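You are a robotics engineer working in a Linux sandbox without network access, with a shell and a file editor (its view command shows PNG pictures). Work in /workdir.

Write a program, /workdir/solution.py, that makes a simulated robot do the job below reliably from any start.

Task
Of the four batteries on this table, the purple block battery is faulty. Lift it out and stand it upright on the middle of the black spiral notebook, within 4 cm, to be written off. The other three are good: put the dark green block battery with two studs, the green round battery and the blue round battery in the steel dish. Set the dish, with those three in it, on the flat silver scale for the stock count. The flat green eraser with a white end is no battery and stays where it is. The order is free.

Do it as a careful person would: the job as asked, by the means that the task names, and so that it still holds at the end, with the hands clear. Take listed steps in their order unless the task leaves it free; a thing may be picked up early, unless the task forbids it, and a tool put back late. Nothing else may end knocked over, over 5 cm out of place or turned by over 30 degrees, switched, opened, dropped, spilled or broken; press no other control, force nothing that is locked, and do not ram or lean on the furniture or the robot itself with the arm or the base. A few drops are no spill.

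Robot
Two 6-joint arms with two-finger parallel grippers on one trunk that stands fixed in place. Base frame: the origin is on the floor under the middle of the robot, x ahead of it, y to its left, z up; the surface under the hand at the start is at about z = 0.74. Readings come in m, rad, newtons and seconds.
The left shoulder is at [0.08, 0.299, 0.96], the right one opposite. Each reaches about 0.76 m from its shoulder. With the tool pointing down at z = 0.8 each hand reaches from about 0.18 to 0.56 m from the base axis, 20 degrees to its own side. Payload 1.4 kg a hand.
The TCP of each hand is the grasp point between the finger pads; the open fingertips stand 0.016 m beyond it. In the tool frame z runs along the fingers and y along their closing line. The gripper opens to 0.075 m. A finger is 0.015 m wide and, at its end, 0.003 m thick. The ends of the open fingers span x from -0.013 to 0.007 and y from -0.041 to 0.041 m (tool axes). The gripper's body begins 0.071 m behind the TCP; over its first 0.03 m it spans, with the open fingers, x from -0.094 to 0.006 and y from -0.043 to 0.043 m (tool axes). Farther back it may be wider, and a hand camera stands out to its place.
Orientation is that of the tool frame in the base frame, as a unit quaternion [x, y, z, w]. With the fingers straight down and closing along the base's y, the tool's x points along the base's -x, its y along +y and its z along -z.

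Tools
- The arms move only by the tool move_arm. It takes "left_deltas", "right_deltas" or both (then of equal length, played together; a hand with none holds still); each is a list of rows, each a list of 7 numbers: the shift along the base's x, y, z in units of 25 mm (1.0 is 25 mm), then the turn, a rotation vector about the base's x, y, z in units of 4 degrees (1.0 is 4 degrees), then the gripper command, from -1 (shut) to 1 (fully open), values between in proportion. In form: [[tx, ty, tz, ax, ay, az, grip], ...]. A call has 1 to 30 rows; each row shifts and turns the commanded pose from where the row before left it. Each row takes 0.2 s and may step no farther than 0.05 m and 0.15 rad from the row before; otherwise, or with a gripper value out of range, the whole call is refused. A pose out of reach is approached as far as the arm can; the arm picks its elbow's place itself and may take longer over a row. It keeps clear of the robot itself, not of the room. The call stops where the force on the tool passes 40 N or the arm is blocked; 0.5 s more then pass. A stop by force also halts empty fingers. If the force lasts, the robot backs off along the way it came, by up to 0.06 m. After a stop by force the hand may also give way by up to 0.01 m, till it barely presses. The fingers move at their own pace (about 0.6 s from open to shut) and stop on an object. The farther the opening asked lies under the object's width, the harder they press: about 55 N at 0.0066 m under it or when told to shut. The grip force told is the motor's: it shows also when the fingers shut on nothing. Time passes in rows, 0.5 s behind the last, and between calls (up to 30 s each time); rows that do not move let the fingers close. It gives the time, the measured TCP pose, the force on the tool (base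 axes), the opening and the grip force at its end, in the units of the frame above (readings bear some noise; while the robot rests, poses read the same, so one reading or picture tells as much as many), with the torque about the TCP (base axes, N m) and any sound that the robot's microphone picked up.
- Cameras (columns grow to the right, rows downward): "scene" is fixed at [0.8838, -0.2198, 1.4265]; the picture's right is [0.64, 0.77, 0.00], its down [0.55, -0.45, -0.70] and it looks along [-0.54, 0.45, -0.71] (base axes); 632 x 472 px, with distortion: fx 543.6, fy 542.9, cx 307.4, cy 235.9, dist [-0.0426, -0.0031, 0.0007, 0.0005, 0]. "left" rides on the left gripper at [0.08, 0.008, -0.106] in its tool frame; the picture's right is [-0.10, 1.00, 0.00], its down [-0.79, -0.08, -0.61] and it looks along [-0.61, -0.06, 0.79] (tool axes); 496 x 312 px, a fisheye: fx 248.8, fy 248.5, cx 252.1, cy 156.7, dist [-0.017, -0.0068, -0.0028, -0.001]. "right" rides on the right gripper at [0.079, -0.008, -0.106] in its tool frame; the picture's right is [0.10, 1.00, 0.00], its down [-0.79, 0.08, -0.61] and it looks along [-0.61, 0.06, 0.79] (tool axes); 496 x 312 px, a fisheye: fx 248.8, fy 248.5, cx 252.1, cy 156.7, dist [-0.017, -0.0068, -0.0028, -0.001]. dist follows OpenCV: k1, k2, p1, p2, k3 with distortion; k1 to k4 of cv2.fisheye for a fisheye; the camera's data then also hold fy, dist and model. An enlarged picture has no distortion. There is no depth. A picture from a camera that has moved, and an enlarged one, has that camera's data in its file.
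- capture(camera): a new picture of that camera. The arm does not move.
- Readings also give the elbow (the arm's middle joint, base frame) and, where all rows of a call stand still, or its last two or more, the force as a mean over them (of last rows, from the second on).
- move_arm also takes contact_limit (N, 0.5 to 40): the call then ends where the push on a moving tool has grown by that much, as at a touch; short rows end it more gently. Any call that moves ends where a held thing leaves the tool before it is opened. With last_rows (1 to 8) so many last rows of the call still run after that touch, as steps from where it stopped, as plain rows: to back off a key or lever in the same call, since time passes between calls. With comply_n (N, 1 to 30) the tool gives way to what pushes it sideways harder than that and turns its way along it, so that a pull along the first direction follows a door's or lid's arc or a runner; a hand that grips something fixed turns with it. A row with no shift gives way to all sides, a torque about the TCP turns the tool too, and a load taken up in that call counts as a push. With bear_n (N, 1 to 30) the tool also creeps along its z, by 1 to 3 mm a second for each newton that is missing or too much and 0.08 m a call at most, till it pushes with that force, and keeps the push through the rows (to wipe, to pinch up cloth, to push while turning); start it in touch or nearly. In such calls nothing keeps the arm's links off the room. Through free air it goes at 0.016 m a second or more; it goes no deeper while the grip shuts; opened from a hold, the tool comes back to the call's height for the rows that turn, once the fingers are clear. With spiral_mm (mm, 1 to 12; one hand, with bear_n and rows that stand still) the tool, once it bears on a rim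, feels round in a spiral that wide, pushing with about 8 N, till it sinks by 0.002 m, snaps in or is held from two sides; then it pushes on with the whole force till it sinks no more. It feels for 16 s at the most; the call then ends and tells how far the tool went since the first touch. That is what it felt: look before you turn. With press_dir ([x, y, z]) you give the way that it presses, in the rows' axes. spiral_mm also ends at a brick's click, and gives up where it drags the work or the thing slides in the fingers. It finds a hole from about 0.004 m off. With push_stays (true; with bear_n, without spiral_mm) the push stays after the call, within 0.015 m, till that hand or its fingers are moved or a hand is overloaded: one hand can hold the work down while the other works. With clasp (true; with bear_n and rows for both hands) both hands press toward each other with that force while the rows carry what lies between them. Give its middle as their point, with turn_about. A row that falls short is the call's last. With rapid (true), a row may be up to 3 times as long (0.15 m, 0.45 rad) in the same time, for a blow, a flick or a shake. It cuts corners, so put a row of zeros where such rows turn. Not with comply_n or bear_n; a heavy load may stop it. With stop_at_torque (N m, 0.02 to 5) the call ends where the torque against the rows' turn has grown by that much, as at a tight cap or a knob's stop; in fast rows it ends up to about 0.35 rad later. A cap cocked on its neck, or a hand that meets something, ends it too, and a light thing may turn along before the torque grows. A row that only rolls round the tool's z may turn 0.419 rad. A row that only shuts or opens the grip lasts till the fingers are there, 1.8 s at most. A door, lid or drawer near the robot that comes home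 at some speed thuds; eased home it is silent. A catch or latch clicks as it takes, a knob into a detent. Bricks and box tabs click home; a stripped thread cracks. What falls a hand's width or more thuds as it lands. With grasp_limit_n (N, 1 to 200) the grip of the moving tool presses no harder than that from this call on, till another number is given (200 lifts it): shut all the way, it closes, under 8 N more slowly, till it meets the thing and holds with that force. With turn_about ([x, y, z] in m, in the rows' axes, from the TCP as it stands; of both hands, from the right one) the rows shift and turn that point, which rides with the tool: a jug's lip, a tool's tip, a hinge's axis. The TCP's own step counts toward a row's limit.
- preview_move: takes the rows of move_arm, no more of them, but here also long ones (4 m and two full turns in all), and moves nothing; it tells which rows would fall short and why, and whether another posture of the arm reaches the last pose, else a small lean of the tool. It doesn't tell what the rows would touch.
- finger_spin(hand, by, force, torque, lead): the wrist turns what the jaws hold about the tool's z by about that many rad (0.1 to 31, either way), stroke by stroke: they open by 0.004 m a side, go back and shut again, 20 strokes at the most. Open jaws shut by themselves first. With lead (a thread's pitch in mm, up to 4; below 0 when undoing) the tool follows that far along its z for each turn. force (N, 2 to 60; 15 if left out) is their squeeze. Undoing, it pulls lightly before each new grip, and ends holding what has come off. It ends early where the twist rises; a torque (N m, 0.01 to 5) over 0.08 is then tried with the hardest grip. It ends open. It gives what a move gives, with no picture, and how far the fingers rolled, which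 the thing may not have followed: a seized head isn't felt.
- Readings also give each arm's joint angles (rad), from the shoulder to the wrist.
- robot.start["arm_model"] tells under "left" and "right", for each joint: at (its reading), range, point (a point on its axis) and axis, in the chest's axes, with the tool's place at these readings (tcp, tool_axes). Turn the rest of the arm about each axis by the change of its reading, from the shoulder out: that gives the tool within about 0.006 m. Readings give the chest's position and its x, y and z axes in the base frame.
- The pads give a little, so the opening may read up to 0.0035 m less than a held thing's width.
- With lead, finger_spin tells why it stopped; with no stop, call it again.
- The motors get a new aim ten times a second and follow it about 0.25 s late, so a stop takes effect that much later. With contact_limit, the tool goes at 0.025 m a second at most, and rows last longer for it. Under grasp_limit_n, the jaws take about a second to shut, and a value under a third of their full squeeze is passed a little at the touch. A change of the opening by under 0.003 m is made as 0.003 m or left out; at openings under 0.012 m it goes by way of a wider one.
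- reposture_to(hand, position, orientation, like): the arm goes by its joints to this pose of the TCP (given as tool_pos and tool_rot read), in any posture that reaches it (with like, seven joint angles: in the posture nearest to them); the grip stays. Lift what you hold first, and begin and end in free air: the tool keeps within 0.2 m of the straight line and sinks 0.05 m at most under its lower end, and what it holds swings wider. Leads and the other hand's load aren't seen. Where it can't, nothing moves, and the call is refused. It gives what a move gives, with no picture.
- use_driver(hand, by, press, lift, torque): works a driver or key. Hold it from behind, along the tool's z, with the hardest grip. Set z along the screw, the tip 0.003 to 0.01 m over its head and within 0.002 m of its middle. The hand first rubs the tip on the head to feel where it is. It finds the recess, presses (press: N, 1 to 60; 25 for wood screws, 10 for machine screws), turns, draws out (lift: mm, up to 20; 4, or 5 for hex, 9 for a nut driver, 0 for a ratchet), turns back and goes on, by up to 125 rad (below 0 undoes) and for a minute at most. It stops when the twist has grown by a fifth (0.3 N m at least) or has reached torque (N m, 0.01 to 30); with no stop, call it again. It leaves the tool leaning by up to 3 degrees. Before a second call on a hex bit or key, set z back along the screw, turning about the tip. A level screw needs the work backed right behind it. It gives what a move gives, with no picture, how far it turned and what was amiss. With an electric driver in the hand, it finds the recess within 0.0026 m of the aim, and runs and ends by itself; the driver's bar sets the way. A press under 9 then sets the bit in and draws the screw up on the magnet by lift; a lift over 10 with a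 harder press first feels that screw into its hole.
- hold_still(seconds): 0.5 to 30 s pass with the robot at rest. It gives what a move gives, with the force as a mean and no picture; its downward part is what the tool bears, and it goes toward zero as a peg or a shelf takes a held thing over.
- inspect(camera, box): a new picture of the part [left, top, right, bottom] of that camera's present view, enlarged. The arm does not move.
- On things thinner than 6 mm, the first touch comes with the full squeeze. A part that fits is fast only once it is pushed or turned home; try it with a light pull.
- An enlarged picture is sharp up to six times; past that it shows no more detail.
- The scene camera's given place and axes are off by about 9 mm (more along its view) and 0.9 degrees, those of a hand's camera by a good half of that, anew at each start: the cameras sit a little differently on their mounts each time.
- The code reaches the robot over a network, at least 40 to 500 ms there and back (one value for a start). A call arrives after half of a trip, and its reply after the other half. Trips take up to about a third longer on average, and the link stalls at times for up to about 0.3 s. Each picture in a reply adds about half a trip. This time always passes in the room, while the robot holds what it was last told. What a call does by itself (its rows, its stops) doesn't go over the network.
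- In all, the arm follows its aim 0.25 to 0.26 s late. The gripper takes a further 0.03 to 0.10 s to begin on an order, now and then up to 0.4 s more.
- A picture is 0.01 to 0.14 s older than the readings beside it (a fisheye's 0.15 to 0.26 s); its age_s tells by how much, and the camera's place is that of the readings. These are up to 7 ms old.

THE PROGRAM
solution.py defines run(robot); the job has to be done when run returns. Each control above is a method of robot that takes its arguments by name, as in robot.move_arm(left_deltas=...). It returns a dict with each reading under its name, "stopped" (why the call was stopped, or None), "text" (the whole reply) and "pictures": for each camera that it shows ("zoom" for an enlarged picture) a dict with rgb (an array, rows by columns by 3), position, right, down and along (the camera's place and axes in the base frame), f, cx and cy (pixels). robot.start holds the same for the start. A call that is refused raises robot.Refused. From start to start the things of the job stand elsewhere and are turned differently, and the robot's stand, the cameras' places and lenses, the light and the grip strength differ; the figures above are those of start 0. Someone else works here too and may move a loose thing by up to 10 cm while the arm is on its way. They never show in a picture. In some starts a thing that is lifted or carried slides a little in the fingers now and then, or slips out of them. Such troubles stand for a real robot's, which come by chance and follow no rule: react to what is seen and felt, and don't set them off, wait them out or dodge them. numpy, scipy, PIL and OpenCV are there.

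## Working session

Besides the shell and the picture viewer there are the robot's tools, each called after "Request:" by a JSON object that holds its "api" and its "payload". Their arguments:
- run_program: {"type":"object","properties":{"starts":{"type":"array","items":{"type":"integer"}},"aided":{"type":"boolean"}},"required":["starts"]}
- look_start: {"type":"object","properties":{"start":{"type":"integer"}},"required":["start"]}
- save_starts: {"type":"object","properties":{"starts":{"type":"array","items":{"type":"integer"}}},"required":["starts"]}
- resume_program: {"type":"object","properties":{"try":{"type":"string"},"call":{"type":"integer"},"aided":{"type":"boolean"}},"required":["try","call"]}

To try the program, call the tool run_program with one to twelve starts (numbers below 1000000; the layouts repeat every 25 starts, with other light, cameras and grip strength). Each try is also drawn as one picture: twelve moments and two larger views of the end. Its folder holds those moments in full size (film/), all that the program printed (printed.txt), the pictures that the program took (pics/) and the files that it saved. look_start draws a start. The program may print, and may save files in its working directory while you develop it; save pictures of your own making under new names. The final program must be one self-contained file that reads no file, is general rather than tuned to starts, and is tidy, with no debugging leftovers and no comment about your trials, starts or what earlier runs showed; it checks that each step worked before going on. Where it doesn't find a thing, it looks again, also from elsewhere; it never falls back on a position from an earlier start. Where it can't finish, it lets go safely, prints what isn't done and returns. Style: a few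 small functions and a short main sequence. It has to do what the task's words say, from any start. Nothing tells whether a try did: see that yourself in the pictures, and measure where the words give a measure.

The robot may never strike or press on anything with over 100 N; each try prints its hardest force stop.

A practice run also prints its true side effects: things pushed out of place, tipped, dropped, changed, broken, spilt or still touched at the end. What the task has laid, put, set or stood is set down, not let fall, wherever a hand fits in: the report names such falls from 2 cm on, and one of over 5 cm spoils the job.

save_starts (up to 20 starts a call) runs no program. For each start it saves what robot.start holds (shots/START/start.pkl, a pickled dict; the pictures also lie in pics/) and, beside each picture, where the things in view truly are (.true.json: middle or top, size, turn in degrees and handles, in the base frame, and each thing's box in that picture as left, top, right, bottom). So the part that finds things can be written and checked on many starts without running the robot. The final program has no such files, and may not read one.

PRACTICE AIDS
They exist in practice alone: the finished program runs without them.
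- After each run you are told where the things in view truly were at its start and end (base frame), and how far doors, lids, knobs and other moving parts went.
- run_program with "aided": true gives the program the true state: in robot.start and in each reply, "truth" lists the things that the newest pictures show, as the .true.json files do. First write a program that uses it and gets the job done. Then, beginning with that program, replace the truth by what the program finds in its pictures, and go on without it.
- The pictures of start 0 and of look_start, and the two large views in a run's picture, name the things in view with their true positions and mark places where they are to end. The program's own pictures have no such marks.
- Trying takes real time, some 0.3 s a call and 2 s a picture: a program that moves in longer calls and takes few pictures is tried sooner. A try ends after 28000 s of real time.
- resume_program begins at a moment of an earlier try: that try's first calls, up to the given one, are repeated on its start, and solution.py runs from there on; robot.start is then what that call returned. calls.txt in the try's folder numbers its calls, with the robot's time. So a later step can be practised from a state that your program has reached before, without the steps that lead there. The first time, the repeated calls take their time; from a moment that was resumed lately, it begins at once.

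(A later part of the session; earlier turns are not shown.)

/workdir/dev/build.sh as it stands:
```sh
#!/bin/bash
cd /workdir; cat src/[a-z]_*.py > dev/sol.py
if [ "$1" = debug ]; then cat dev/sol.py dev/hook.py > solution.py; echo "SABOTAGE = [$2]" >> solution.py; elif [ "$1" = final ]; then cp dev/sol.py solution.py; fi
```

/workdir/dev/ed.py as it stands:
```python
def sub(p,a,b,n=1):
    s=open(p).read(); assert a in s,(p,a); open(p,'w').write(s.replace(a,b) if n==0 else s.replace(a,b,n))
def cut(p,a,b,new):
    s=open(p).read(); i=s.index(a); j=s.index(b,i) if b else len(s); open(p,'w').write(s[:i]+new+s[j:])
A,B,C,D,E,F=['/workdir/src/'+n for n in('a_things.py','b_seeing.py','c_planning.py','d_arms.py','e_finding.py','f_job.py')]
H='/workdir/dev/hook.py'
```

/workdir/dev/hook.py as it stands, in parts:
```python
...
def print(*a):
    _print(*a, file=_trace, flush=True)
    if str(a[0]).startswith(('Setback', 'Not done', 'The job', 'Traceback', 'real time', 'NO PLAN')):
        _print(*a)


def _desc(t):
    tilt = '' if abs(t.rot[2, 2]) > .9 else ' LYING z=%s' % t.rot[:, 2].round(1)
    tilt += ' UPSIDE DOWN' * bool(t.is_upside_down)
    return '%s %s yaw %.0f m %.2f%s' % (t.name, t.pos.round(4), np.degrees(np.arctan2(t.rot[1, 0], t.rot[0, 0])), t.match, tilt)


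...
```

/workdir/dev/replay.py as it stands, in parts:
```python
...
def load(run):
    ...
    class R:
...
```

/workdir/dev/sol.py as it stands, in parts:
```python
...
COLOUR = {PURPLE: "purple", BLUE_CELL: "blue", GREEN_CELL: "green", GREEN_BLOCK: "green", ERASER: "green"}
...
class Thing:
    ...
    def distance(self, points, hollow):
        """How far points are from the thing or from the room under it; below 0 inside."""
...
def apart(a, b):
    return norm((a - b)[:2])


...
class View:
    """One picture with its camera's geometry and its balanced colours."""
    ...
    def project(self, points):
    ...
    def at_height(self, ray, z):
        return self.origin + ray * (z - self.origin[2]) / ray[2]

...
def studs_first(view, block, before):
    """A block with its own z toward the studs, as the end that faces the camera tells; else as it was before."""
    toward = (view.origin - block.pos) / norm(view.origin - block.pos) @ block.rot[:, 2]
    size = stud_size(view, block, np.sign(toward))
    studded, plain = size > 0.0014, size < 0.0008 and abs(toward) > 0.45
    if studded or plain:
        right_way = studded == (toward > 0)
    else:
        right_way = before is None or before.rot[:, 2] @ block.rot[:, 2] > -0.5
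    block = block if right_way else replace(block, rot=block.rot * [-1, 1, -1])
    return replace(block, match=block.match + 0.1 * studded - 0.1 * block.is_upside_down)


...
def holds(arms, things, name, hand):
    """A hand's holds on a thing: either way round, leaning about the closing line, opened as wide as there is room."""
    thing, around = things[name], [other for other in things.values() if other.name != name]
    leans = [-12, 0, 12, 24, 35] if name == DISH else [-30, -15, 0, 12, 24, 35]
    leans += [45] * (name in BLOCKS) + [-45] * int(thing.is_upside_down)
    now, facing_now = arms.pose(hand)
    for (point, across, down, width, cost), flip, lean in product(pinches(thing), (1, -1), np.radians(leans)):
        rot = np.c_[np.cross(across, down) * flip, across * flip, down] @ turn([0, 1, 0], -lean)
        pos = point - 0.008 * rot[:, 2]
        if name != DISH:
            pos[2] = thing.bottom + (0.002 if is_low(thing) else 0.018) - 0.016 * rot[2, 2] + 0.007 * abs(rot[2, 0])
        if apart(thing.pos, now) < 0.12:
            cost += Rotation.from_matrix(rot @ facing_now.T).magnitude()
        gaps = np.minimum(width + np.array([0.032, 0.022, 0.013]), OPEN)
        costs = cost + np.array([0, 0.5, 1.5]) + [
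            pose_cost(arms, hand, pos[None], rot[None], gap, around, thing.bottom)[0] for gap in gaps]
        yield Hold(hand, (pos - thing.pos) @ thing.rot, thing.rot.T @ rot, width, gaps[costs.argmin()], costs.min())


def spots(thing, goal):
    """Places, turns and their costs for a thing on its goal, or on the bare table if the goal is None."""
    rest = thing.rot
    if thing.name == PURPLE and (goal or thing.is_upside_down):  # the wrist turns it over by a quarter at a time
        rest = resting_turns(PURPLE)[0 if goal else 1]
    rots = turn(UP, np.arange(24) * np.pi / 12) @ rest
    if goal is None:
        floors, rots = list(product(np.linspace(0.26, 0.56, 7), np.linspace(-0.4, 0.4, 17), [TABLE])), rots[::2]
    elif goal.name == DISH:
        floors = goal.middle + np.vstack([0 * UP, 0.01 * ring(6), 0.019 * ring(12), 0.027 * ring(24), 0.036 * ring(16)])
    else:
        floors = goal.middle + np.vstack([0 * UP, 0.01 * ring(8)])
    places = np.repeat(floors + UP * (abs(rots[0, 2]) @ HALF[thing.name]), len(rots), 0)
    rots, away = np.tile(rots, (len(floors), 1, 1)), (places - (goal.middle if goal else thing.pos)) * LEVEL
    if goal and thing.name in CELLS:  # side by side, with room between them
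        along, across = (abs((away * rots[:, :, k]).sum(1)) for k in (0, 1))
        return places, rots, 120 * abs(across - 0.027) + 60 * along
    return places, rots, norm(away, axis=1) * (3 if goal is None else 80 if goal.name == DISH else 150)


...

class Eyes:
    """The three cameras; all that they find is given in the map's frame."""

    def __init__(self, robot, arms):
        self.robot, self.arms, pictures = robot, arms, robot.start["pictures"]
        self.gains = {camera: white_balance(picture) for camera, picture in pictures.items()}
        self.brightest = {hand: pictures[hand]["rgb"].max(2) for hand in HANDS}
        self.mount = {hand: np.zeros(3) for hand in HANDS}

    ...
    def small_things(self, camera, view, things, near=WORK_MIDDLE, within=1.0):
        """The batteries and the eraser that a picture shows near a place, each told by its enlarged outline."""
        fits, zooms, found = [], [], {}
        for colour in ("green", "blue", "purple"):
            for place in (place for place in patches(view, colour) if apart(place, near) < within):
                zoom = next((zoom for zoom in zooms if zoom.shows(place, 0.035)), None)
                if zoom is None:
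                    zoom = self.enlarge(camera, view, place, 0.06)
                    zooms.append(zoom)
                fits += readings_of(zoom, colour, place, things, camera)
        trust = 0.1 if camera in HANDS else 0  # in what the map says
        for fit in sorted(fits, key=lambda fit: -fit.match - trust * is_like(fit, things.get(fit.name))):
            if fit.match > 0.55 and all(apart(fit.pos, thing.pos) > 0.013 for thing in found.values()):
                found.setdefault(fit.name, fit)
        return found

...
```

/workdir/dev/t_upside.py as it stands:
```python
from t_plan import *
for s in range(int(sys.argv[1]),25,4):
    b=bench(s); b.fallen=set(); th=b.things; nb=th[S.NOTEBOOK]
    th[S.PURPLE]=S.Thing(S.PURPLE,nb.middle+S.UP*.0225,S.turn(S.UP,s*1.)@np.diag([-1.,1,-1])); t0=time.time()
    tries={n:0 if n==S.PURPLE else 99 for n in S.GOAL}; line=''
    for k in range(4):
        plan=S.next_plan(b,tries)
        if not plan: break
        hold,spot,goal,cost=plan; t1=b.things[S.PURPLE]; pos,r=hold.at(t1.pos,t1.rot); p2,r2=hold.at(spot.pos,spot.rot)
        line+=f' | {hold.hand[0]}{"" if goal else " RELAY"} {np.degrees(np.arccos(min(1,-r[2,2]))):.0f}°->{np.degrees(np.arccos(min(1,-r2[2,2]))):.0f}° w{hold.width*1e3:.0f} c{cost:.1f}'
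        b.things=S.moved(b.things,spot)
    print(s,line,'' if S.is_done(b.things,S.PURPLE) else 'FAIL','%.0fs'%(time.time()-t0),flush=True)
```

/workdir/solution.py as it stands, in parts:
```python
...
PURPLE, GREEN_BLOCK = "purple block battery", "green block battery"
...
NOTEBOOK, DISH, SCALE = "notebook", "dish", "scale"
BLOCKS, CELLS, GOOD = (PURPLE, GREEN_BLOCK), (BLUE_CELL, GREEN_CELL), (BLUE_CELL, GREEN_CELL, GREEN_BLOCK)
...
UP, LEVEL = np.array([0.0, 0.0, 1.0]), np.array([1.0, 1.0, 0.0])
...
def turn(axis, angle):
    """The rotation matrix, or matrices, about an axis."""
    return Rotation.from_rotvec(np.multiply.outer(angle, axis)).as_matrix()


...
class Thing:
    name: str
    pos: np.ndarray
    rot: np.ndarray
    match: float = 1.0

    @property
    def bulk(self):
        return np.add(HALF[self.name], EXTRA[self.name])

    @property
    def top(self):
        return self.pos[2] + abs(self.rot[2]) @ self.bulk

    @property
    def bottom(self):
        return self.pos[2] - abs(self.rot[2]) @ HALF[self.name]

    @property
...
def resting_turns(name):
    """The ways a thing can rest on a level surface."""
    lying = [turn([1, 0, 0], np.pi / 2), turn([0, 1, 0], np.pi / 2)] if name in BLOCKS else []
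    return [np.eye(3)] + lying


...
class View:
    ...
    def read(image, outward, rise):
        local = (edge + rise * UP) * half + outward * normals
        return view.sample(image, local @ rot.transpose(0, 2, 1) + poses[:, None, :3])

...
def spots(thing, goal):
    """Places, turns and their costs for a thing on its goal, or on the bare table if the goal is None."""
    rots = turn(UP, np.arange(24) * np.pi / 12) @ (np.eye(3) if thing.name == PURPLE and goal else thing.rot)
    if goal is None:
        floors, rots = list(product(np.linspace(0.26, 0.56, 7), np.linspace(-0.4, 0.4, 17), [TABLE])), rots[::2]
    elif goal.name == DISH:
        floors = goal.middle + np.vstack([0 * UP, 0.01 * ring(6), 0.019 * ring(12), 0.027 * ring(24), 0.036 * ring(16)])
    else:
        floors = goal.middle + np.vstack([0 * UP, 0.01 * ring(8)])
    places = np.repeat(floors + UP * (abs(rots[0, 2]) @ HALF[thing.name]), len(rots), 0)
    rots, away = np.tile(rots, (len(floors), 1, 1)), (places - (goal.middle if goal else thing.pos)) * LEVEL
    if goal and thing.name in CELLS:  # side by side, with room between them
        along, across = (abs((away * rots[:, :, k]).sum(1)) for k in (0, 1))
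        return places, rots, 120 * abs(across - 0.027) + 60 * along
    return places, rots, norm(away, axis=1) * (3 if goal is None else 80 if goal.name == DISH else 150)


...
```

```bash
cd /workdir/dev && python3 - <<'EOF'
from ed import *
sub(C,'''    leans = [-12, 0, 12, 24, 35] if name == DISH else [-30, -15, 0, 12, 24, 35]
    leans += [45] * (name in BLOCKS) + [-45] * int(thing.is_upside_down)
''','''    leans = [-12, 0, 12, 24, 35] if name == DISH else [-30, -15, 0, 12, 24, 35] + [45] * (name in BLOCKS)
''')
sub(C,'''    rest = thing.rot
    if thing.name == PURPLE and (goal or thing.is_upside_down):  # the wrist turns it over by a quarter at a time
        rest = resting_turns(PURPLE)[0 if goal else 1]
    rots = turn(UP, np.arange(24) * np.pi / 12) @ rest
''','''    rots = turn(UP, np.arange(24) * np.pi / 12) @ (np.eye(3) if thing.name == PURPLE and goal else thing.rot)
''')
sub(A,'''    @property
    def is_upside_down(self):
        return self.rot[2, 2] < -0.5

''','')
sub(B,'''    block = block if right_way else replace(block, rot=block.rot * [-1, 1, -1])
    return replace(block, match=block.match + 0.1 * studded - 0.1 * block.is_upside_down)''','''    rot = block.rot if right_way else block.rot * [-1, 1, -1]
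    return replace(block, rot=rot, match=block.match + 0.1 * studded - 0.1 * (rot[2, 2] < -0.5))''')
sub(H,"bool(t.is_upside_down)","bool(t.rot[2, 2] < -.5)")
EOF
rm t_upside.py; bash build.sh debug; python3 -c "import ast;ast.parse(open('/workdir/solution.py').read())"; cd ..; for r in 5 7 13; do echo == $r; grep TRUE runs/011_start$r/trace.txt | grep -o "notebook [^;]*" | uniq; done; grep -n -E "notebook \[|SET DOWN|GRIPPED purple|sabot" runs/011_start13/trace.txt | grep -E "TRUE|SET|GRIP|sabot" | sed -E 's/TRUE.*(notebook [^;]*).*/\1/' | awk '{k=$0; sub(/^[0-9]*:/,"",k); if(k!=p) print; p=k}'
```

```text
== 5
notebook [0.475, 0.449, 0.746] t0
notebook [0.476, 0.45, 0.746] t0
notebook [0.483, 0.451, 0.746] t0
== 7
notebook [0.407, 0.428, 0.746] t0
notebook [0.408, 0.428, 0.746] t0
notebook [0.421, 0.435, 0.746] t0
== 13
notebook [0.362, 0.474, 0.746] t0
notebook [0.358, 0.472, 0.746] t0
4:      notebook [0.362, 0.474, 0.746] t0
49:GRIPPED purple block battery err [-0.0001  0.0009  0.    ]
59:Setback: sabotage purple block battery
65:      notebook [0.362, 0.474, 0.746] t0
133:SET DOWN miss -0.0040 xy [ 0.0009 -0.0012 -0.004 ]
140:      notebook [0.362, 0.474, 0.746] t0
211:SET DOWN miss -0.0056 xy [ 0.0003  0.0001 -0.0056]
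218:      notebook [0.362, 0.474, 0.746] t0
285:SET DOWN miss -0.0037 xy [ 0.0023 -0.0001 -0.0037]
292:      notebook [0.362, 0.474, 0.746] t0
362:GRIPPED purple block battery err [ 0.0161  0.0112 -0.0106]
371:      notebook [0.362, 0.474, 0.746] t0
380:SET DOWN miss -0.0072 xy [-0.0024 -0.0001 -0.0072]
387:      notebook [0.358, 0.472, 0.746] t0
451:SET DOWN miss -0.0014 xy [ 0.0038 -0.0032 -0.0014]
458:      notebook [0.358, 0.472, 0.746] t0
```

Request:
{"api": "run_program", "payload": {"starts": [100,103,108,118,120,121,123,102,105,110,107,113], "aided": true}}

```text
start 100: the program ran to its end; ended at 402 s after 252 calls; force stops 0; side effects: none; picture: runs/012_start100/film.png
truly, at the start (base frame, m): purple nine volt battery middle [0.462, 0.253, 0.764], turned -7.0 degrees; notebook middle [0.5, 0.481, 0.746], turned 11.0 degrees; green nine volt battery middle [0.293, 0.202, 0.764], turned 11.0 degrees; steel parts dish middle [0.585, 0.214, 0.761], turned 91.0 degrees; aa battery middle [0.39, 0.315, 0.747], turned -119.0 degrees; aa battery middle [0.383, 0.12, 0.747], turned 127.0 degrees; bench scale pan top [0.548, 0.038, 0.758], turned -90.0 degrees; eraser middle [0.35, 0.018, 0.746], turned -90.0 degrees; bench scale tare button middle [0.444, -0.017, 0.759], slid to -0.0 (shut 0.0, open 0.002); bench scale middle [0.53, 0.038, 0.749], turned -90.0 degrees
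truly, at the end (base frame, m): purple nine volt battery middle [0.502, 0.482, 0.777], turned 15.0 degrees; notebook middle [0.5, 0.481, 0.746], turned 11.0 degrees; green nine volt battery middle [0.555, 0.02, 0.796], turned 48.0 degrees; steel parts dish middle [0.544, 0.029, 0.779], turned 50.0 degrees; aa battery middle [0.568, 0.039, 0.779], turned 154.0 degrees; aa battery middle [0.531, 0.017, 0.779], turned 121.0 degrees; bench scale pan top [0.548, 0.038, 0.758], turned -90.0 degrees
truly, parts that move: bench scale tare button slides from 0 (shut) to 2 (open) mm: -0 at the start, -0 to -0 on the way, -0 at the end; far swivel chair seat turns from 0 (shut) to 360 (open) degrees: 0 at the start, 0 to 0 on the way, 0 at the end
The job is done.
real time 571 s, cpu 66 s

start 103: the program ran to its end; ended at 377 s after 218 calls; force stops 0; side effects: none; picture: runs/012_start103/film.png
truly, at the start (base frame, m): purple nine volt battery middle [0.273, -0.145, 0.764], turned 53.0 degrees; notebook middle [0.391, 0.113, 0.746], turned -84.0 degrees; green nine volt battery middle [0.291, -0.188, 0.764], turned -161.0 degrees; steel parts dish middle [0.505, -0.114, 0.761], turned 81.0 degrees; aa battery middle [0.356, -0.051, 0.747], turned 126.0 degrees; aa battery middle [0.369, -0.25, 0.747], turned 68.0 degrees; bench scale pan top [0.548, -0.353, 0.758], turned -90.0 degrees; eraser middle [0.35, -0.373, 0.746], turned -90.0 degrees; bench scale tare button middle [0.444, -0.408, 0.759], slid to -0.0 (shut 0.0, open 0.002); bench scale middle [0.53, -0.353, 0.749], turned -90.0 degrees
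truly, at the end (base frame, m): purple nine volt battery middle [0.392, 0.117, 0.777], turned -59.0 degrees; notebook middle [0.391, 0.113, 0.746], turned -84.0 degrees; green nine volt battery middle [0.565, -0.37, 0.796], turned 113.0 degrees; steel parts dish middle [0.55, -0.351, 0.779], turned -19.0 degrees; aa battery middle [0.54, -0.35, 0.779], turned -71.0 degrees; aa battery middle [0.568, -0.32, 0.779], turned -31.0 degrees; bench scale pan top [0.548, -0.353, 0.758], turned -90.0 degrees; eraser middle [0.35, -0.373, 0.746], turned -90.0 degrees
truly, parts that move: bench scale tare button slides from 0 (shut) to 2 (open) mm: -0 at the start, -0 to -0 on the way, -0 at the end
The job is done.
real time 439 s, cpu 30 s

start 108: the program ran to its end; ended at 329 s after 212 calls; force stops 0; side effects: none; picture: runs/012_start108/film.png
truly, at the start (base frame, m): purple nine volt battery middle [0.255, 0.246, 0.764], turned -12.0 degrees; notebook middle [0.388, 0.46, 0.746], turned -135.0 degrees; green nine volt battery middle [0.222, 0.09, 0.764], turned -179.0 degrees; steel parts dish middle [0.548, 0.128, 0.761], turned -91.0 degrees; aa battery middle [0.411, 0.231, 0.747], turned 166.0 degrees; aa battery middle [0.244, -0.058, 0.747], turned 179.0 degrees; bench scale pan top [0.498, -0.07, 0.758], turned -90.0 degrees; eraser middle [0.3, -0.09, 0.746], turned -90.0 degrees; bench scale tare button middle [0.394, -0.125, 0.759], slid to -0.0 (shut 0.0, open 0.002); bench scale middle [0.48, -0.07, 0.749], turned -90.0 degrees
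truly, at the end (base frame, m): purple nine volt battery middle [0.391, 0.457, 0.777], turned 118.0 degrees; notebook middle [0.388, 0.46, 0.746], turned -135.0 degrees; green nine volt battery middle [0.5, -0.087, 0.796], turned -113.0 degrees; steel parts dish middle [0.498, -0.082, 0.779], turned -114.0 degrees; aa battery middle [0.543, -0.087, 0.779], turned 91.0 degrees; aa battery middle [0.482, -0.076, 0.779], turned -129.0 degrees; bench scale pan top [0.498, -0.07, 0.758], turned -90.0 degrees
truly, parts that move: bench scale tare button slides from 0 (shut) to 2 (open) mm: -0 at the start, -0 to -0 on the way, -0 at the end; far swivel chair seat turns from 0 (shut) to 360 (open) degrees: 0 at the start, 0 to 0 on the way, 0 at the end
The job is done.
real time 402 s, cpu 26 s

start 118: the program ran to its end; ended at 445 s after 284 calls; force stops 0; side effects: none; picture: runs/012_start118/film.png
truly, at the start (base frame, m): purple nine volt battery middle [0.289, -0.004, 0.764], turned 150.0 degrees; notebook middle [0.426, 0.355, 0.746], turned -71.0 degrees; green nine volt battery middle [0.315, -0.096, 0.764], turned 97.0 degrees; steel parts dish middle [0.531, 0.001, 0.761], turned 113.0 degrees; aa battery middle [0.391, 0.02, 0.747], turned 168.0 degrees; aa battery middle [0.275, -0.145, 0.747], turned -92.0 degrees; bench scale pan top [0.482, -0.21, 0.758], turned -90.0 degrees; eraser middle [0.284, -0.23, 0.746], turned -90.0 degrees; bench scale tare button middle [0.378, -0.265, 0.759], slid to -0.0 (shut 0.0, open 0.002); bench scale middle [0.464, -0.21, 0.749], turned -90.0 degrees
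truly, at the end (base frame, m): purple nine volt battery middle [0.427, 0.353, 0.777], turned 107.0 degrees; notebook middle [0.426, 0.355, 0.746], turned -71.0 degrees; green nine volt battery middle [0.489, -0.203, 0.796], turned 124.0 degrees; steel parts dish middle [0.475, -0.213, 0.779], turned 95.0 degrees; aa battery middle [0.49, -0.226, 0.779], turned 180.0 degrees; aa battery middle [0.462, -0.189, 0.779], turned -141.0 degrees; bench scale pan top [0.482, -0.21, 0.758], turned -90.0 degrees; bench scale tare button middle [0.378, -0.265, 0.759], slid to -0.0 (shut 0.0, open 0.002); eraser middle [0.284, -0.23, 0.746], turned -90.0 degrees; bench scale middle [0.464, -0.21, 0.749], turned -90.0 degrees
truly, parts that move: bench scale tare button slides from 0 (shut) to 2 (open) mm: -0 at the start, -0 to -0 on the way, -0 at the end
Setback: the right hand's camera does not show the green round battery
Setback: the right hand's camera does not show the green round battery
Setback: the right hand's camera does not show the green round battery
Setback: the right hand's camera does not show the green round battery
Setback: the right hand's camera does not show the green round battery
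Not done: the green round battery is not seen on or in the dish
real time 546 s, cpu 50 s

start 120: the program ran to its end; ended at 381 s after 268 calls; force stops 0; side effects: none; picture: runs/012_start120/film.png
truly, at the start (base frame, m): purple nine volt battery middle [0.318, 0.116, 0.764], turned 20.0 degrees; notebook middle [0.465, 0.266, 0.746], turned 91.0 degrees; green nine volt battery middle [0.309, -0.065, 0.764], turned 138.0 degrees; steel parts dish middle [0.528, 0.03, 0.761], turned 45.0 degrees; aa battery middle [0.292, 0.047, 0.747], turned 81.0 degrees; aa battery middle [0.345, -0.118, 0.747], turned -24.0 degrees; bench scale pan top [0.548, -0.183, 0.758], turned -90.0 degrees; eraser middle [0.35, -0.203, 0.746], turned -90.0 degrees; bench scale tare button middle [0.444, -0.238, 0.759], slid to -0.0 (shut 0.0, open 0.002); bench scale middle [0.53, -0.183, 0.749], turned -90.0 degrees
truly, at the end (base frame, m): purple nine volt battery middle [0.466, 0.269, 0.777], turned -88.0 degrees; notebook middle [0.465, 0.266, 0.746], turned 91.0 degrees; green nine volt battery middle [0.57, -0.187, 0.796], turned -116.0 degrees; steel parts dish middle [0.554, -0.189, 0.779], turned 40.0 degrees; aa battery middle [0.561, -0.206, 0.779], turned 154.0 degrees; aa battery middle [0.559, -0.14, 0.779], turned -5.0 degrees; bench scale pan top [0.548, -0.183, 0.758], turned -90.0 degrees
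truly, parts that move: bench scale tare button slides from 0 (shut) to 2 (open) mm: -0 at the start, -0 to -0 on the way, -0 at the end
Setback: the left arm was stopped in row 3 (left hand): the held thing left the tool; the commanded pose is now the measured one
Setback: the green block battery is 5 cm from where it was expected
The job is done.
real time 489 s, cpu 43 s

start 121: the program ran to its end; ended at 435 s after 265 calls; force stops 0; side effects: none; picture: runs/012_start121/film.png
truly, at the start (base frame, m): purple nine volt battery middle [0.333, -0.034, 0.764], turned 119.0 degrees; notebook middle [0.384, 0.202, 0.746], turned -115.0 degrees; green nine volt battery middle [0.349, -0.136, 0.764], turned 22.0 degrees; steel parts dish middle [0.528, -0.095, 0.761], turned -25.0 degrees; aa battery middle [0.272, 0.015, 0.747], turned 145.0 degrees; aa battery middle [0.29, -0.226, 0.747], turned 51.0 degrees; bench scale pan top [0.498, -0.299, 0.758], turned -90.0 degrees; eraser middle [0.3, -0.319, 0.746], turned -90.0 degrees; bench scale tare button middle [0.394, -0.354, 0.759], slid to -0.0 (shut 0.0, open 0.002); bench scale middle [0.48, -0.299, 0.749], turned -90.0 degrees
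truly, at the end (base frame, m): purple nine volt battery middle [0.387, 0.204, 0.777], turned -118.0 degrees; notebook middle [0.384, 0.202, 0.746], turned -115.0 degrees; green nine volt battery middle [0.506, -0.307, 0.796], turned 8.0 degrees; steel parts dish middle [0.495, -0.3, 0.779], turned -68.0 degrees; aa battery middle [0.532, -0.282, 0.779], turned -63.0 degrees; aa battery middle [0.495, -0.281, 0.779], turned -121.0 degrees; bench scale pan top [0.498, -0.299, 0.758], turned -90.0 degrees; eraser middle [0.3, -0.319, 0.746], turned -90.0 degrees
truly, parts that move: bench scale tare button slides from 0 (shut) to 2 (open) mm: -0 at the start, -0 to -0 on the way, -0 at the end
Setback: the purple block battery is 3 cm from where it was expected
Setback: the right hand's camera does not show the green round battery
Setback: the right hand's camera does not show the green round battery
Setback: the right hand's camera does not show the green round battery
The job is done.
real time 537 s, cpu 61 s

start 123: the program ran to its end; ended at 320 s after 223 calls; force stops 0; side effects: none; picture: runs/012_start123/film.png
truly, at the start (base frame, m): purple nine volt battery middle [0.286, 0.07, 0.764], turned 63.0 degrees; notebook middle [0.505, 0.234, 0.746], turned 52.0 degrees; green nine volt battery middle [0.383, -0.001, 0.764], turned 173.0 degrees; steel parts dish middle [0.543, -0.044, 0.761], turned 72.0 degrees; aa battery middle [0.268, -0.041, 0.747], turned 120.0 degrees; aa battery middle [0.384, -0.067, 0.747], turned -47.0 degrees; bench scale pan top [0.543, -0.26, 0.758], turned -90.0 degrees; eraser middle [0.345, -0.28, 0.746], turned -90.0 degrees; bench scale tare button middle [0.439, -0.315, 0.759], slid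 to -0.0 (shut 0.0, open 0.002); bench scale middle [0.525, -0.26, 0.749], turned -90.0 degrees
truly, at the end (base frame, m): purple nine volt battery middle [0.512, 0.231, 0.777], turned 161.0 degrees; notebook middle [0.505, 0.234, 0.746], turned 52.0 degrees; green nine volt battery middle [0.549, -0.265, 0.796], turned 140.0 degrees; steel parts dish middle [0.548, -0.261, 0.779], turned 22.0 degrees; aa battery middle [0.564, -0.213, 0.779], turned -17.0 degrees; aa battery middle [0.527, -0.267, 0.779], turned -51.0 degrees; bench scale pan top [0.543, -0.26, 0.758], turned -90.0 degrees
truly, parts that move: bench scale tare button slides from 0 (shut) to 2 (open) mm: -0 at the start, -0 to -0 on the way, -0 at the end; far swivel chair seat turns from 0 (shut) to 360 (open) degrees: 0 at the start, 0 to 0 on the way, 0 at the end
The job is done.
real time 398 s, cpu 27 s

start 102: the program ran to its end; ended at 435 s after 264 calls; force stops 0; side effects: none; picture: runs/012_start102/film.png
truly, at the start (base frame, m): purple nine volt battery middle [0.371, -0.044, 0.764], turned 93.0 degrees; notebook middle [0.443, 0.302, 0.746], turned 125.0 degrees; green nine volt battery middle [0.365, -0.103, 0.764], turned -16.0 degrees; steel parts dish middle [0.514, -0.058, 0.761], turned 68.0 degrees; aa battery middle [0.366, 0.007, 0.747], turned -137.0 degrees; aa battery middle [0.277, -0.121, 0.747], turned -79.0 degrees; bench scale pan top [0.518, -0.26, 0.758], turned -90.0 degrees; eraser middle [0.32, -0.28, 0.746], turned -90.0 degrees; bench scale tare button middle [0.414, -0.315, 0.759], slid to -0.0 (shut 0.0, open 0.002); bench scale middle [0.5, -0.26, 0.749], turned -90.0 degrees
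truly, at the end (base frame, m): purple nine volt battery middle [0.443, 0.306, 0.777], turned 172.0 degrees; notebook middle [0.443, 0.302, 0.746], turned 125.0 degrees; green nine volt battery middle [0.535, -0.261, 0.796], turned 4.0 degrees; steel parts dish middle [0.519, -0.257, 0.779], turned 47.0 degrees; aa battery middle [0.531, -0.298, 0.779], turned 177.0 degrees; aa battery middle [0.516, -0.244, 0.779], turned -163.0 degrees; bench scale pan top [0.518, -0.26, 0.758], turned -90.0 degrees; eraser middle [0.32, -0.28, 0.746], turned -90.0 degrees
truly, parts that move: bench scale tare button slides from 0 (shut) to 2 (open) mm: -0 at the start, -0 to -0 on the way, -0 at the end; far swivel chair seat turns from 0 (shut) to 360 (open) degrees: 0 at the start, 0 to 0 on the way, 0 at the end
Setback: the purple block battery is 4 cm from where it was expected
Setback: the blue round battery is 5 cm from where it was expected
The job is done.
real time 612 s, cpu 65 s

start 105: the program ran to its end; ended at 324 s after 210 calls; force stops 0; side effects: none; picture: runs/012_start105/film.png
truly, at the start (base frame, m): purple nine volt battery middle [0.293, 0.271, 0.764], turned -107.0 degrees; notebook middle [0.475, 0.449, 0.746], turned 148.0 degrees; green nine volt battery middle [0.316, 0.191, 0.764], turned 164.0 degrees; steel parts dish middle [0.488, 0.141, 0.761], turned 2.0 degrees; aa battery middle [0.475, 0.259, 0.747], turned 105.0 degrees; aa battery middle [0.277, 0.073, 0.747], turned -176.0 degrees; bench scale pan top [0.548, -0.033, 0.758], turned -90.0 degrees; eraser middle [0.35, -0.053, 0.746], turned -90.0 degrees; bench scale tare button middle [0.444, -0.088, 0.759], slid to -0.0 (shut 0.0, open 0.002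); bench scale middle [0.53, -0.033, 0.749], turned -90.0 degrees
truly, at the end (base frame, m): purple nine volt battery middle [0.474, 0.458, 0.777], turned 104.0 degrees; notebook middle [0.475, 0.449, 0.746], turned 148.0 degrees; green nine volt battery middle [0.549, -0.047, 0.796], turned -174.0 degrees; steel parts dish middle [0.556, -0.044, 0.779], turned -19.0 degrees; aa battery middle [0.577, -0.041, 0.779], turned 95.0 degrees; aa battery middle [0.534, -0.026, 0.779], turned 59.0 degrees; bench scale pan top [0.548, -0.033, 0.758], turned -90.0 degrees
truly, parts that move: bench scale tare button slides from 0 (shut) to 2 (open) mm: -0 at the start, -0 to -0 on the way, -0 at the end
The job is done.
real time 404 s, cpu 29 s

start 110: the program ran to its end; ended at 386 s after 251 calls; force stops 0; side effects: none; picture: runs/012_start110/film.png
truly, at the start (base frame, m): purple nine volt battery middle [0.281, -0.056, 0.764], turned -47.0 degrees; notebook middle [0.406, 0.209, 0.746], turned 178.0 degrees; green nine volt battery middle [0.354, -0.221, 0.764], turned 18.0 degrees; steel parts dish middle [0.512, -0.071, 0.761], turned 36.0 degrees; aa battery middle [0.364, -0.048, 0.747], turned 22.0 degrees; aa battery middle [0.278, -0.247, 0.747], turned 33.0 degrees; bench scale pan top [0.548, -0.348, 0.758], turned -90.0 degrees; eraser middle [0.35, -0.368, 0.746], turned -90.0 degrees; bench scale tare button middle [0.444, -0.403, 0.759], slid to -0.0 (shut 0.0, open 0.002); bench scale middle [0.53, -0.348, 0.749], turned -90.0 degrees
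truly, at the end (base frame, m): purple nine volt battery middle [0.406, 0.209, 0.777], turned -16.0 degrees; notebook middle [0.406, 0.209, 0.746], turned 178.0 degrees; green nine volt battery middle [0.562, -0.369, 0.796], turned 29.0 degrees; steel parts dish middle [0.556, -0.349, 0.779], turned -14.0 degrees; aa battery middle [0.588, -0.329, 0.779], turned -59.0 degrees; aa battery middle [0.552, -0.336, 0.779], turned -90.0 degrees; bench scale pan top [0.548, -0.348, 0.758], turned -90.0 degrees; eraser middle [0.35, -0.368, 0.746], turned -90.0 degrees
truly, parts that move: bench scale tare button slides from 0 (shut) to 2 (open) mm: -0 at the start, -0 to -0 on the way, -0 at the end
Setback: the purple block battery is 3 cm from where it was expected
Setback: the blue round battery is 3 cm from where it was expected
The job is done.
real time 483 s, cpu 45 s

start 107: the program ran to its end; ended at 327 s after 217 calls; force stops 0; side effects: none; picture: runs/012_start107/film.png
truly, at the start (base frame, m): purple nine volt battery middle [0.268, 0.176, 0.764], turned -157.0 degrees; notebook middle [0.407, 0.428, 0.746], turned 164.0 degrees; green nine volt battery middle [0.242, -0.013, 0.764], turned 132.0 degrees; steel parts dish middle [0.504, 0.085, 0.761], turned -178.0 degrees; aa battery middle [0.301, 0.244, 0.747], turned 50.0 degrees; aa battery middle [0.25, -0.066, 0.747], turned -94.0 degrees; bench scale pan top [0.498, -0.14, 0.758], turned -90.0 degrees; eraser middle [0.3, -0.16, 0.746], turned -90.0 degrees; bench scale tare button middle [0.394, -0.195, 0.759], slid to -0.0 (shut 0.0, open 0.002); bench scale middle [0.48, -0.14, 0.749], turned -90.0 degrees
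truly, at the end (base frame, m): purple nine volt battery middle [0.41, 0.434, 0.777], turned 105.0 degrees; notebook middle [0.407, 0.428, 0.746], turned 164.0 degrees; green nine volt battery middle [0.502, -0.122, 0.796], turned -21.0 degrees; steel parts dish middle [0.494, -0.138, 0.779], turned -111.0 degrees; aa battery middle [0.536, -0.156, 0.779], turned 73.0 degrees; aa battery middle [0.477, -0.168, 0.779], turned 118.0 degrees; bench scale pan top [0.498, -0.14, 0.758], turned -90.0 degrees
truly, parts that move: bench scale tare button slides from 0 (shut) to 2 (open) mm: -0 at the start, -0 to -0 on the way, -0 at the end; far swivel chair seat turns from 0 (shut) to 360 (open) degrees: 0 at the start, 0 to 0 on the way, 0 at the end
The job is done.
real time 398 s, cpu 28 s

start 113: the program ran to its end; ended at 296 s after 214 calls; force stops 0; side effects: none; picture: runs/012_start113/film.png
truly, at the start (base frame, m): purple nine volt battery middle [0.226, 0.239, 0.764], turned 4.0 degrees; notebook middle [0.362, 0.474, 0.746], turned 145.0 degrees; green nine volt battery middle [0.298, 0.11, 0.764], turned -37.0 degrees; steel parts dish middle [0.45, 0.158, 0.761], turned 93.0 degrees; aa battery middle [0.296, 0.193, 0.747], turned 25.0 degrees; aa battery middle [0.309, 0.055, 0.747], turned -115.0 degrees; bench scale pan top [0.498, -0.027, 0.758], turned -90.0 degrees; eraser middle [0.3, -0.047, 0.746], turned -90.0 degrees; bench scale tare button middle [0.394, -0.082, 0.759], slid to -0.0 (shut 0.0, open 0.002); bench scale middle [0.48, -0.027, 0.749], turned -90.0 degrees
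truly, at the end (base frame, m): purple nine volt battery middle [0.359, 0.475, 0.777], turned -59.0 degrees; notebook middle [0.362, 0.474, 0.746], turned 145.0 degrees; green nine volt battery middle [0.5, -0.025, 0.796], turned -96.0 degrees; steel parts dish middle [0.505, -0.025, 0.779], turned 19.0 degrees; aa battery middle [0.523, -0.013, 0.779], turned -81.0 degrees; aa battery middle [0.482, -0.005, 0.779], turned -115.0 degrees; bench scale pan top [0.498, -0.027, 0.758], turned -90.0 degrees
truly, parts that move: bench scale tare button slides from 0 (shut) to 2 (open) mm: -0 at the start, -0 to -0 on the way, -0 at the end
The job is done.
real time 394 s, cpu 26 s
```

```bash
cd /workdir && for s in 118 121; do echo == $s; grep -E "^PLAN green round|Setback|^LINE UP|^SET DOWN|green round|eraser \[.*yaw|seen by|SURVEY" runs/012_start$s/trace.txt | grep -v TRUE | sed -E 's/offset.*//; s/ z \[.*-> / -> /' | cut -c1-130 | awk '/^SURVEY/{s=1;print;next} {print}' | awk '/LINE UP green round|does not show/{f=1} f' | head -48; done
```

```text
== 118
LINE UP green round battery [0.3821 0.0344 0.7471] yaw 163 m 0.95 
PLAN green round battery right pos [0.379  0.0354 0.7595] -> [ 0.5308 -0.0151  0.7735] z [ 0.4   0.09 -0.91] y [-0.22  0.97  0.  ]
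CLOSE green round battery [0.3821 0.0344 0.7471] yaw 163 m 0.98 
GRIPPED green round battery err [ 0.0045  0.0046 -0.0006]
AIM dish [0.5288 0.0193 0.761 ] yaw 0 m 0.64 was [0.527  0.0117 0.761 ] -> green round battery [ 0.5358 -0.0067  0.7611] yaw -167 
SET DOWN miss -0.0020 xy [ 0.0067  0.0046 -0.002 ]
  seen by right
      green round battery [ 0.5411 -0.0032  0.7611] yaw -167 m 0.99
  seen by scene
      green round battery [ 0.5432 -0.0105  0.7611] yaw -164 m 1.00
      eraser [ 0.2817 -0.202   0.746 ] yaw 90 m 0.99
SURVEY 
      green round battery [ 0.5432 -0.0105  0.7611] yaw -164 m 1.00
      eraser [ 0.2817 -0.202   0.746 ] yaw 90 m 0.99
  seen by left
      eraser [ 0.275  -0.1951  0.746 ] yaw 87 m 0.84
LINE UP green block battery [ 0.3118 -0.0811  0.7625] yaw 95 m 1.06 
SET DOWN miss 0.0020 xy [ 0.0048 -0.0025  0.002 ]
  seen by left
      eraser [0.5473 0.0173 0.76  ] yaw 139 m 0.61
  seen by scene
      green round battery [ 0.5435 -0.0106  0.7611] yaw 16 m 1.00
      eraser [ 0.2818 -0.202   0.746 ] yaw 90 m 0.99
SURVEY 
      green round battery [ 0.5435 -0.0106  0.7611] yaw 16 m 1.00
      eraser [ 0.2818 -0.202   0.746 ] yaw 90 m 0.99
  seen by right
      green round battery [ 0.5511 -0.0162  0.7611] yaw -168 m 0.99
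LINE UP dish [0.5266 0.0116 0.761 ] yaw 0 m 0.76 
  seen by right
      green round battery [ 0.5424 -0.0096  0.7611] yaw 12 m 0.99
LINE UP dish [0.5266 0.0116 0.761 ] yaw 0 m 0.72 
SET DOWN miss 0.0077 xy [ 0.0005 -0.0005  0.0077]
  seen by scene
      eraser [ 0.2818 -0.202   0.746 ] yaw 90 m 0.99
      green round battery [ 0.2912 -0.1896  0.7471] yaw 5 m 0.60
SURVEY 
      eraser [ 0.2818 -0.202   0.746 ] yaw 90 m 0.99
      green round battery [ 0.2912 -0.1896  0.7471] yaw 5 m 0.60
PLAN green round battery right pos [ 0.2912 -0.1896  0.758 ] -> [ 0.4834 -0.2245  0.79  ] z [ 0.  0. -1.] y [-1.   -0.08  0.  ] di
  seen by right
      eraser [ 0.2629 -0.2043  0.746 ] yaw 85 m 0.98
Setback: the right hand's camera does not show the green round battery
  seen by scene
      eraser [ 0.2817 -0.202   0.746 ] yaw 89 m 0.99
      green round battery [ 0.2917 -0.1898  0.7471] yaw 4 m 0.58
SURVEY 
      eraser [ 0.2817 -0.202   0.746 ] yaw 89 m 0.99
== 121
LINE UP green round battery [0.245  0.0045 0.7471] yaw 141 m 0.85 
PLAN green round battery right pos [0.2486 0.0016 0.7591] -> [ 0.5237 -0.0825  0.7731] z [ 0.53 -0.23 -0.82] y [0.4  0.92 0.  ] di
CLOSE green round battery [0.245  0.0045 0.7471] yaw 142 m 0.86 
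GRIPPED green round battery err [-0.0032 -0.0031  0.0007]
AIM dish [ 0.5102 -0.1037  0.761 ] yaw 0 m 0.60 was [ 0.5144 -0.1077  0.761 ] -> green round battery [ 0.5237 -0.0803  0.7611] yaw
SET DOWN miss -0.0052 xy [ 0.007   0.0032 -0.0052]
  seen by right
      green round battery [ 0.5202 -0.0767  0.7611] yaw 157 m 0.95
  seen by scene
      eraser [ 0.2801 -0.3262  0.746 ] yaw 90 m 1.00
      green round battery [ 0.5271 -0.083   0.7611] yaw 158 m 0.97
SURVEY 
      eraser [ 0.2801 -0.3262  0.746 ] yaw 90 m 1.00
      green round battery [ 0.5271 -0.083   0.7611] yaw 158 m 0.97
  seen by right
      eraser [ 0.3539 -0.1298  0.746 ] yaw 20 m 0.61
LINE UP green block battery [ 0.3283 -0.1505  0.7625] yaw 20 m 0.98 
SET DOWN miss 0.0033 xy [0.0073 0.0035 0.0033]
  seen by right
      eraser [ 0.5248 -0.0972  0.76  ] yaw 45 m 0.64
  seen by scene
      eraser [ 0.2803 -0.3262  0.746 ] yaw 90 m 1.00
      green round battery [ 0.5271 -0.0828  0.7611] yaw 159 m 0.96
SURVEY 
      eraser [ 0.2803 -0.3262  0.746 ] yaw 90 m 1.00
      green round battery [ 0.5271 -0.0828  0.7611] yaw 159 m 0.96
  seen by right
LINE UP dish [ 0.5144 -0.1078  0.761 ] yaw 0 m 0.80 
  seen by right
LINE UP dish [ 0.5144 -0.1078  0.761 ] yaw 0 m 0.71 
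SET DOWN miss 0.0101 xy [0.0047 0.0013 0.0101]
  seen by scene
      eraser [ 0.2802 -0.3262  0.746 ] yaw 90 m 1.00
      green round battery [ 0.288  -0.3133  0.7471] yaw 3 m 0.59
SURVEY 
      eraser [ 0.2802 -0.3262  0.746 ] yaw 90 m 1.00
      green round battery [ 0.288  -0.3133  0.7471] yaw 3 m 0.59
PLAN green round battery right pos [ 0.288  -0.3133  0.758 ] -> [ 0.484 -0.351  0.79 ] z [ 0.  0. -1.] y [-1.   -0.06  0.  ] dish 
  seen by right
      eraser [ 0.2802 -0.3229  0.746 ] yaw 88 m 0.94
Setback: the right hand's camera does not show the green round battery
  seen by scene
      eraser [ 0.2803 -0.3262  0.746 ] yaw 90 m 1.00
      green round battery [ 0.2879 -0.3135  0.7471] yaw 3 m 0.58
SURVEY 
      eraser [ 0.2803 -0.3262  0.746 ] yaw 90 m 1.00
      green round battery [ 0.2879 -0.3135  0.7471] yaw 3 m 0.58
PLAN green round battery right pos [ 0.2879 -0.3135  0.758 ] -> [ 0.4843 -0.3511  0.79  ] z [ 0.  0. -1.] y [-1.   -0.06  0.  ] di
```

```bash
cd /workdir && grep -n -B8 -A22 "held thing left" runs/012_start120/trace.txt | grep -v inspect | sed -E 's/(TRUE).*(purple [^;]*).*/\1 \2/' | cut -c1-170 | head -50
```

```text
274-CLOSE green block battery [ 0.3117 -0.0875  0.7625] yaw 136 m 0.97 offset [-0.0046 -0.0197  0.    ]
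275-  #149 l n=1 d=[2.3 3.4 0. ] g=0.30 -> t=218.3 [0.3132, -0.064, 0.8152] F[0.1, -1.6, -0.3] gap 0.0490  
276-  #150 l n=6 d=[  0.8  -1.6 -28. ] g=0.30 12-> t=220.1 [0.3153, -0.0673, 0.7916] F[-1.0, 0.4, 2.2] gap 0.0490  
277-  #151 l n=4 d=[ -1.3   1.7 -16.1] g=0.30 12-> t=221.4 [0.3143, -0.0656, 0.7754] F[-0.5, -0.6, 1.8] gap 0.0490  
278-  #152 l n=2 d=[0. 0. 0.] g=-1.00 -> t=222.6 [0.3138, -0.0659, 0.7754] F[-2.9, 3.5, 2.7] gap 0.0162  
279-GRIPPED green block battery err [-0.0002 -0.0003 -0.0001]
280-  #153 l n=2 d=[ 0.  0. 25.] g=-1.00 -> t=223.6 [0.3084, -0.0576, 0.7838] F[-0.9, 0.6, -4.6] gap 0.0162  
281:  #154 l n=3 d=[ 5.4 -8.3 30. ] g=-1.00 -> t=225.3 [0.3159, -0.0689, 0.817] F[-0.1, 0.3, -0.6] gap 0.0000 stopped in row 3 (left hand): the held thing left the tool; 
282:Setback: the left arm was stopped in row 3 (left hand): the held thing left the tool; the commanded pose is now the measured one
283-  #155 l n=2 d=[0. 0. 0.] g=0.14 -> t=226.5 [0.3155, -0.0692, 0.817] F[0.3, 0.2, 0.5] gap 0.0433  
284-  #156 l n=2 d=[ 0.  0. 25.] g=0.14 -> t=227.4 [0.3141, -0.0657, 0.8344] F[-0.4, 0.9, -3.1] gap 0.0433  
285-  #157 l n=2 d=[ 1.4 -3.5 15.6] g=0.14 -> t=228.4 [0.316, -0.0697, 0.8494] F[-1.7, 3.1, -2.6] gap 0.0433  
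286-  #158 l n=16 d=[ 78.4 488.8  48.4] g=0.14 -> t=232.3 [0.3971, 0.4166, 0.9027] F[6.2, 1.7, 1.2] gap 0.0433  
287-  #159 l n=15 d=[-354.8  140.1   42.3] g=0.14 -> t=235.9 [0.0421, 0.5589, 0.946] F[0.8, 4.2, 0.9] gap 0.0433  
288-  #160 capture {'camera': 'scene'}
289-      TRUE purple [0.466, 0.269, 0.777] t0
295-  seen by scene
296-      purple block battery [0.4656 0.2486 0.7755] yaw 92 m 1.01
297-      eraser [ 0.3557 -0.2133  0.746 ] yaw 91 m 1.00
298-      green round battery [ 0.5172 -0.0157  0.7611] yaw -38 m 0.99
299-      blue round battery [0.5314 0.041  0.7611] yaw -7 m 0.95
300-      green block battery [ 0.3185 -0.09    0.7625] yaw -43 m 0.87
301-SURVEY offset {'left': array([-0.0046, -0.0197,  0.    ]), 'right': array([-0.0046, -0.0197,  0.    ])}
302-      purple block battery [0.4656 0.2486 0.7755] yaw 92 m 1.01
303-      eraser [ 0.3557 -0.2133  0.746 ] yaw 91 m 1.00
304-      green round battery [ 0.5172 -0.0157  0.7611] yaw -38 m 0.99
```

```bash
cd /workdir/dev && python3 - <<'EOF'
from ed import *
sub(E,'''class Eyes:''','''def explains(view, thing, fit):
    """Whether a thing already accounts for the patch of colour to which another one was fitted."""
    sight = view.at_height(fit.pos - view.origin, np.linspace(thing.bottom, thing.top, 12)[:, None])
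    return COLOUR[thing.name] == COLOUR[fit.name] and thing.distance(sight, hollow=False).min() < 0.002


class Eyes:''')
sub(E,'''all(apart(fit.pos, thing.pos) > 0.013 for thing in found.values())''','''not any(explains(view, thing, fit) for thing in found.values())''')
EOF
bash build.sh
cat > rec.py <<'EOF'
"""Records the inputs of every small_things call of a run, for tests."""
from replay import *
run=sys.argv[1]; M,R=load(run); out=[]; ST=M.Eyes.small_things; EN=M.Eyes.enlarge; CA=M.Eyes.capture; zs=[]; cur={}
def pack(v): return ({**v.picture,'rgb':cv2.imencode('.png',v.picture['rgb'])[1]},v.origin-v.picture['position'])
def en(e,*a): v=EN(e,*a); zs.append(pack(v)); return v
def ca(e,c): v=CA(e,c); cur['t']=R.last.get('truth'); return v
def st(e,camera,view,things,*a):
    zs.clear(); th={n:(t.pos.copy(),t.rot.copy(),t.match) for n,t in things.items()}; r=ST(e,camera,view,things,*a)
    out.append(dict(run=run,call=R.n,camera=camera,view=pack(view),gains=e.gains[camera],things=th,args=a,zooms=list(zs),truth=cur['t'],old={n:(t.pos,t.match) for n,t in r.items()},caller=sys._getframe(1).f_code.co_name)); return r
M.Eyes.small_things=st; M.Eyes.enlarge=en; M.Eyes.capture=ca
try: M.run(R())
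except M.End as e: print(run,'diverged',e)
os.makedirs('/tmp/rec',exist_ok=True); pickle.dump(out,open(f'/tmp/rec/{run}.pkl','wb'))
EOF
cat > t_small.py <<'EOF'
"""small_things on the recorded inputs against the truth: phantoms and misses."""
from rl import *
from collections import Counter
KIND={S.PURPLE:'purple',S.GREEN_BLOCK:'green',S.GREEN_CELL:'aa',S.BLUE_CELL:'aa',S.ERASER:'eraser'}; C=Counter()
def view(p,g): return S.View({**p[0],'rgb':cv2.imdecode(p[0]['rgb'],1)},g,p[1])
for f in sorted(glob.glob('/tmp/rec/'+sys.argv[1]+'*.pkl'))[int(sys.argv[2])::2]:
    for r in pickle.load(open(f,'rb')):
        e=S.Eyes.__new__(S.Eyes); zooms=[view(z,r['gains']) for z in r['zooms']]; v=view(r['view'],r['gains'])
        e.enlarge=lambda c,v,place,rad:min(zooms,key=lambda z:np.linalg.norm(z.project(place)-z.size/2))
        try: new=e.small_things(r['camera'],v,{n:S.Thing(n,*t) for n,t in r['things'].items()},*r['args'])
        except ValueError: continue
        T=[t for t in r['truth'] if 'centre' in t and t['name'].split()[0] in KIND.values()]
        def err(n,p): return min([np.linalg.norm((np.array(t['centre'])-p)[:2]) for t in T if t['name'].split()[0]==KIND[n]]+[1])
        for tag,res in(('old',r['old']),('new',{n:(t.pos,t.match) for n,t in new.items()})):
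            for n,(p,m) in res.items():
                bad=err(n,p)>.06; C[tag,r['caller'],'phantom' if bad else 'real']+=1
                if bad and tag=='new': print('phantom',r['run'],r['call'],r['caller'],n,p.round(3),round(m,2))
        for n,(p,m) in r['old'].items():
            if n not in new and err(n,p)<.06: print('lost',r['run'],r['call'],r['caller'],n,round(m,2))
print(sorted(C.items()))
EOF
ls ../runs | grep -E "^012_" | OMP_NUM_THREADS=1 xargs -P 2 -n1 python3 rec.py
```

```text
(no output)
```

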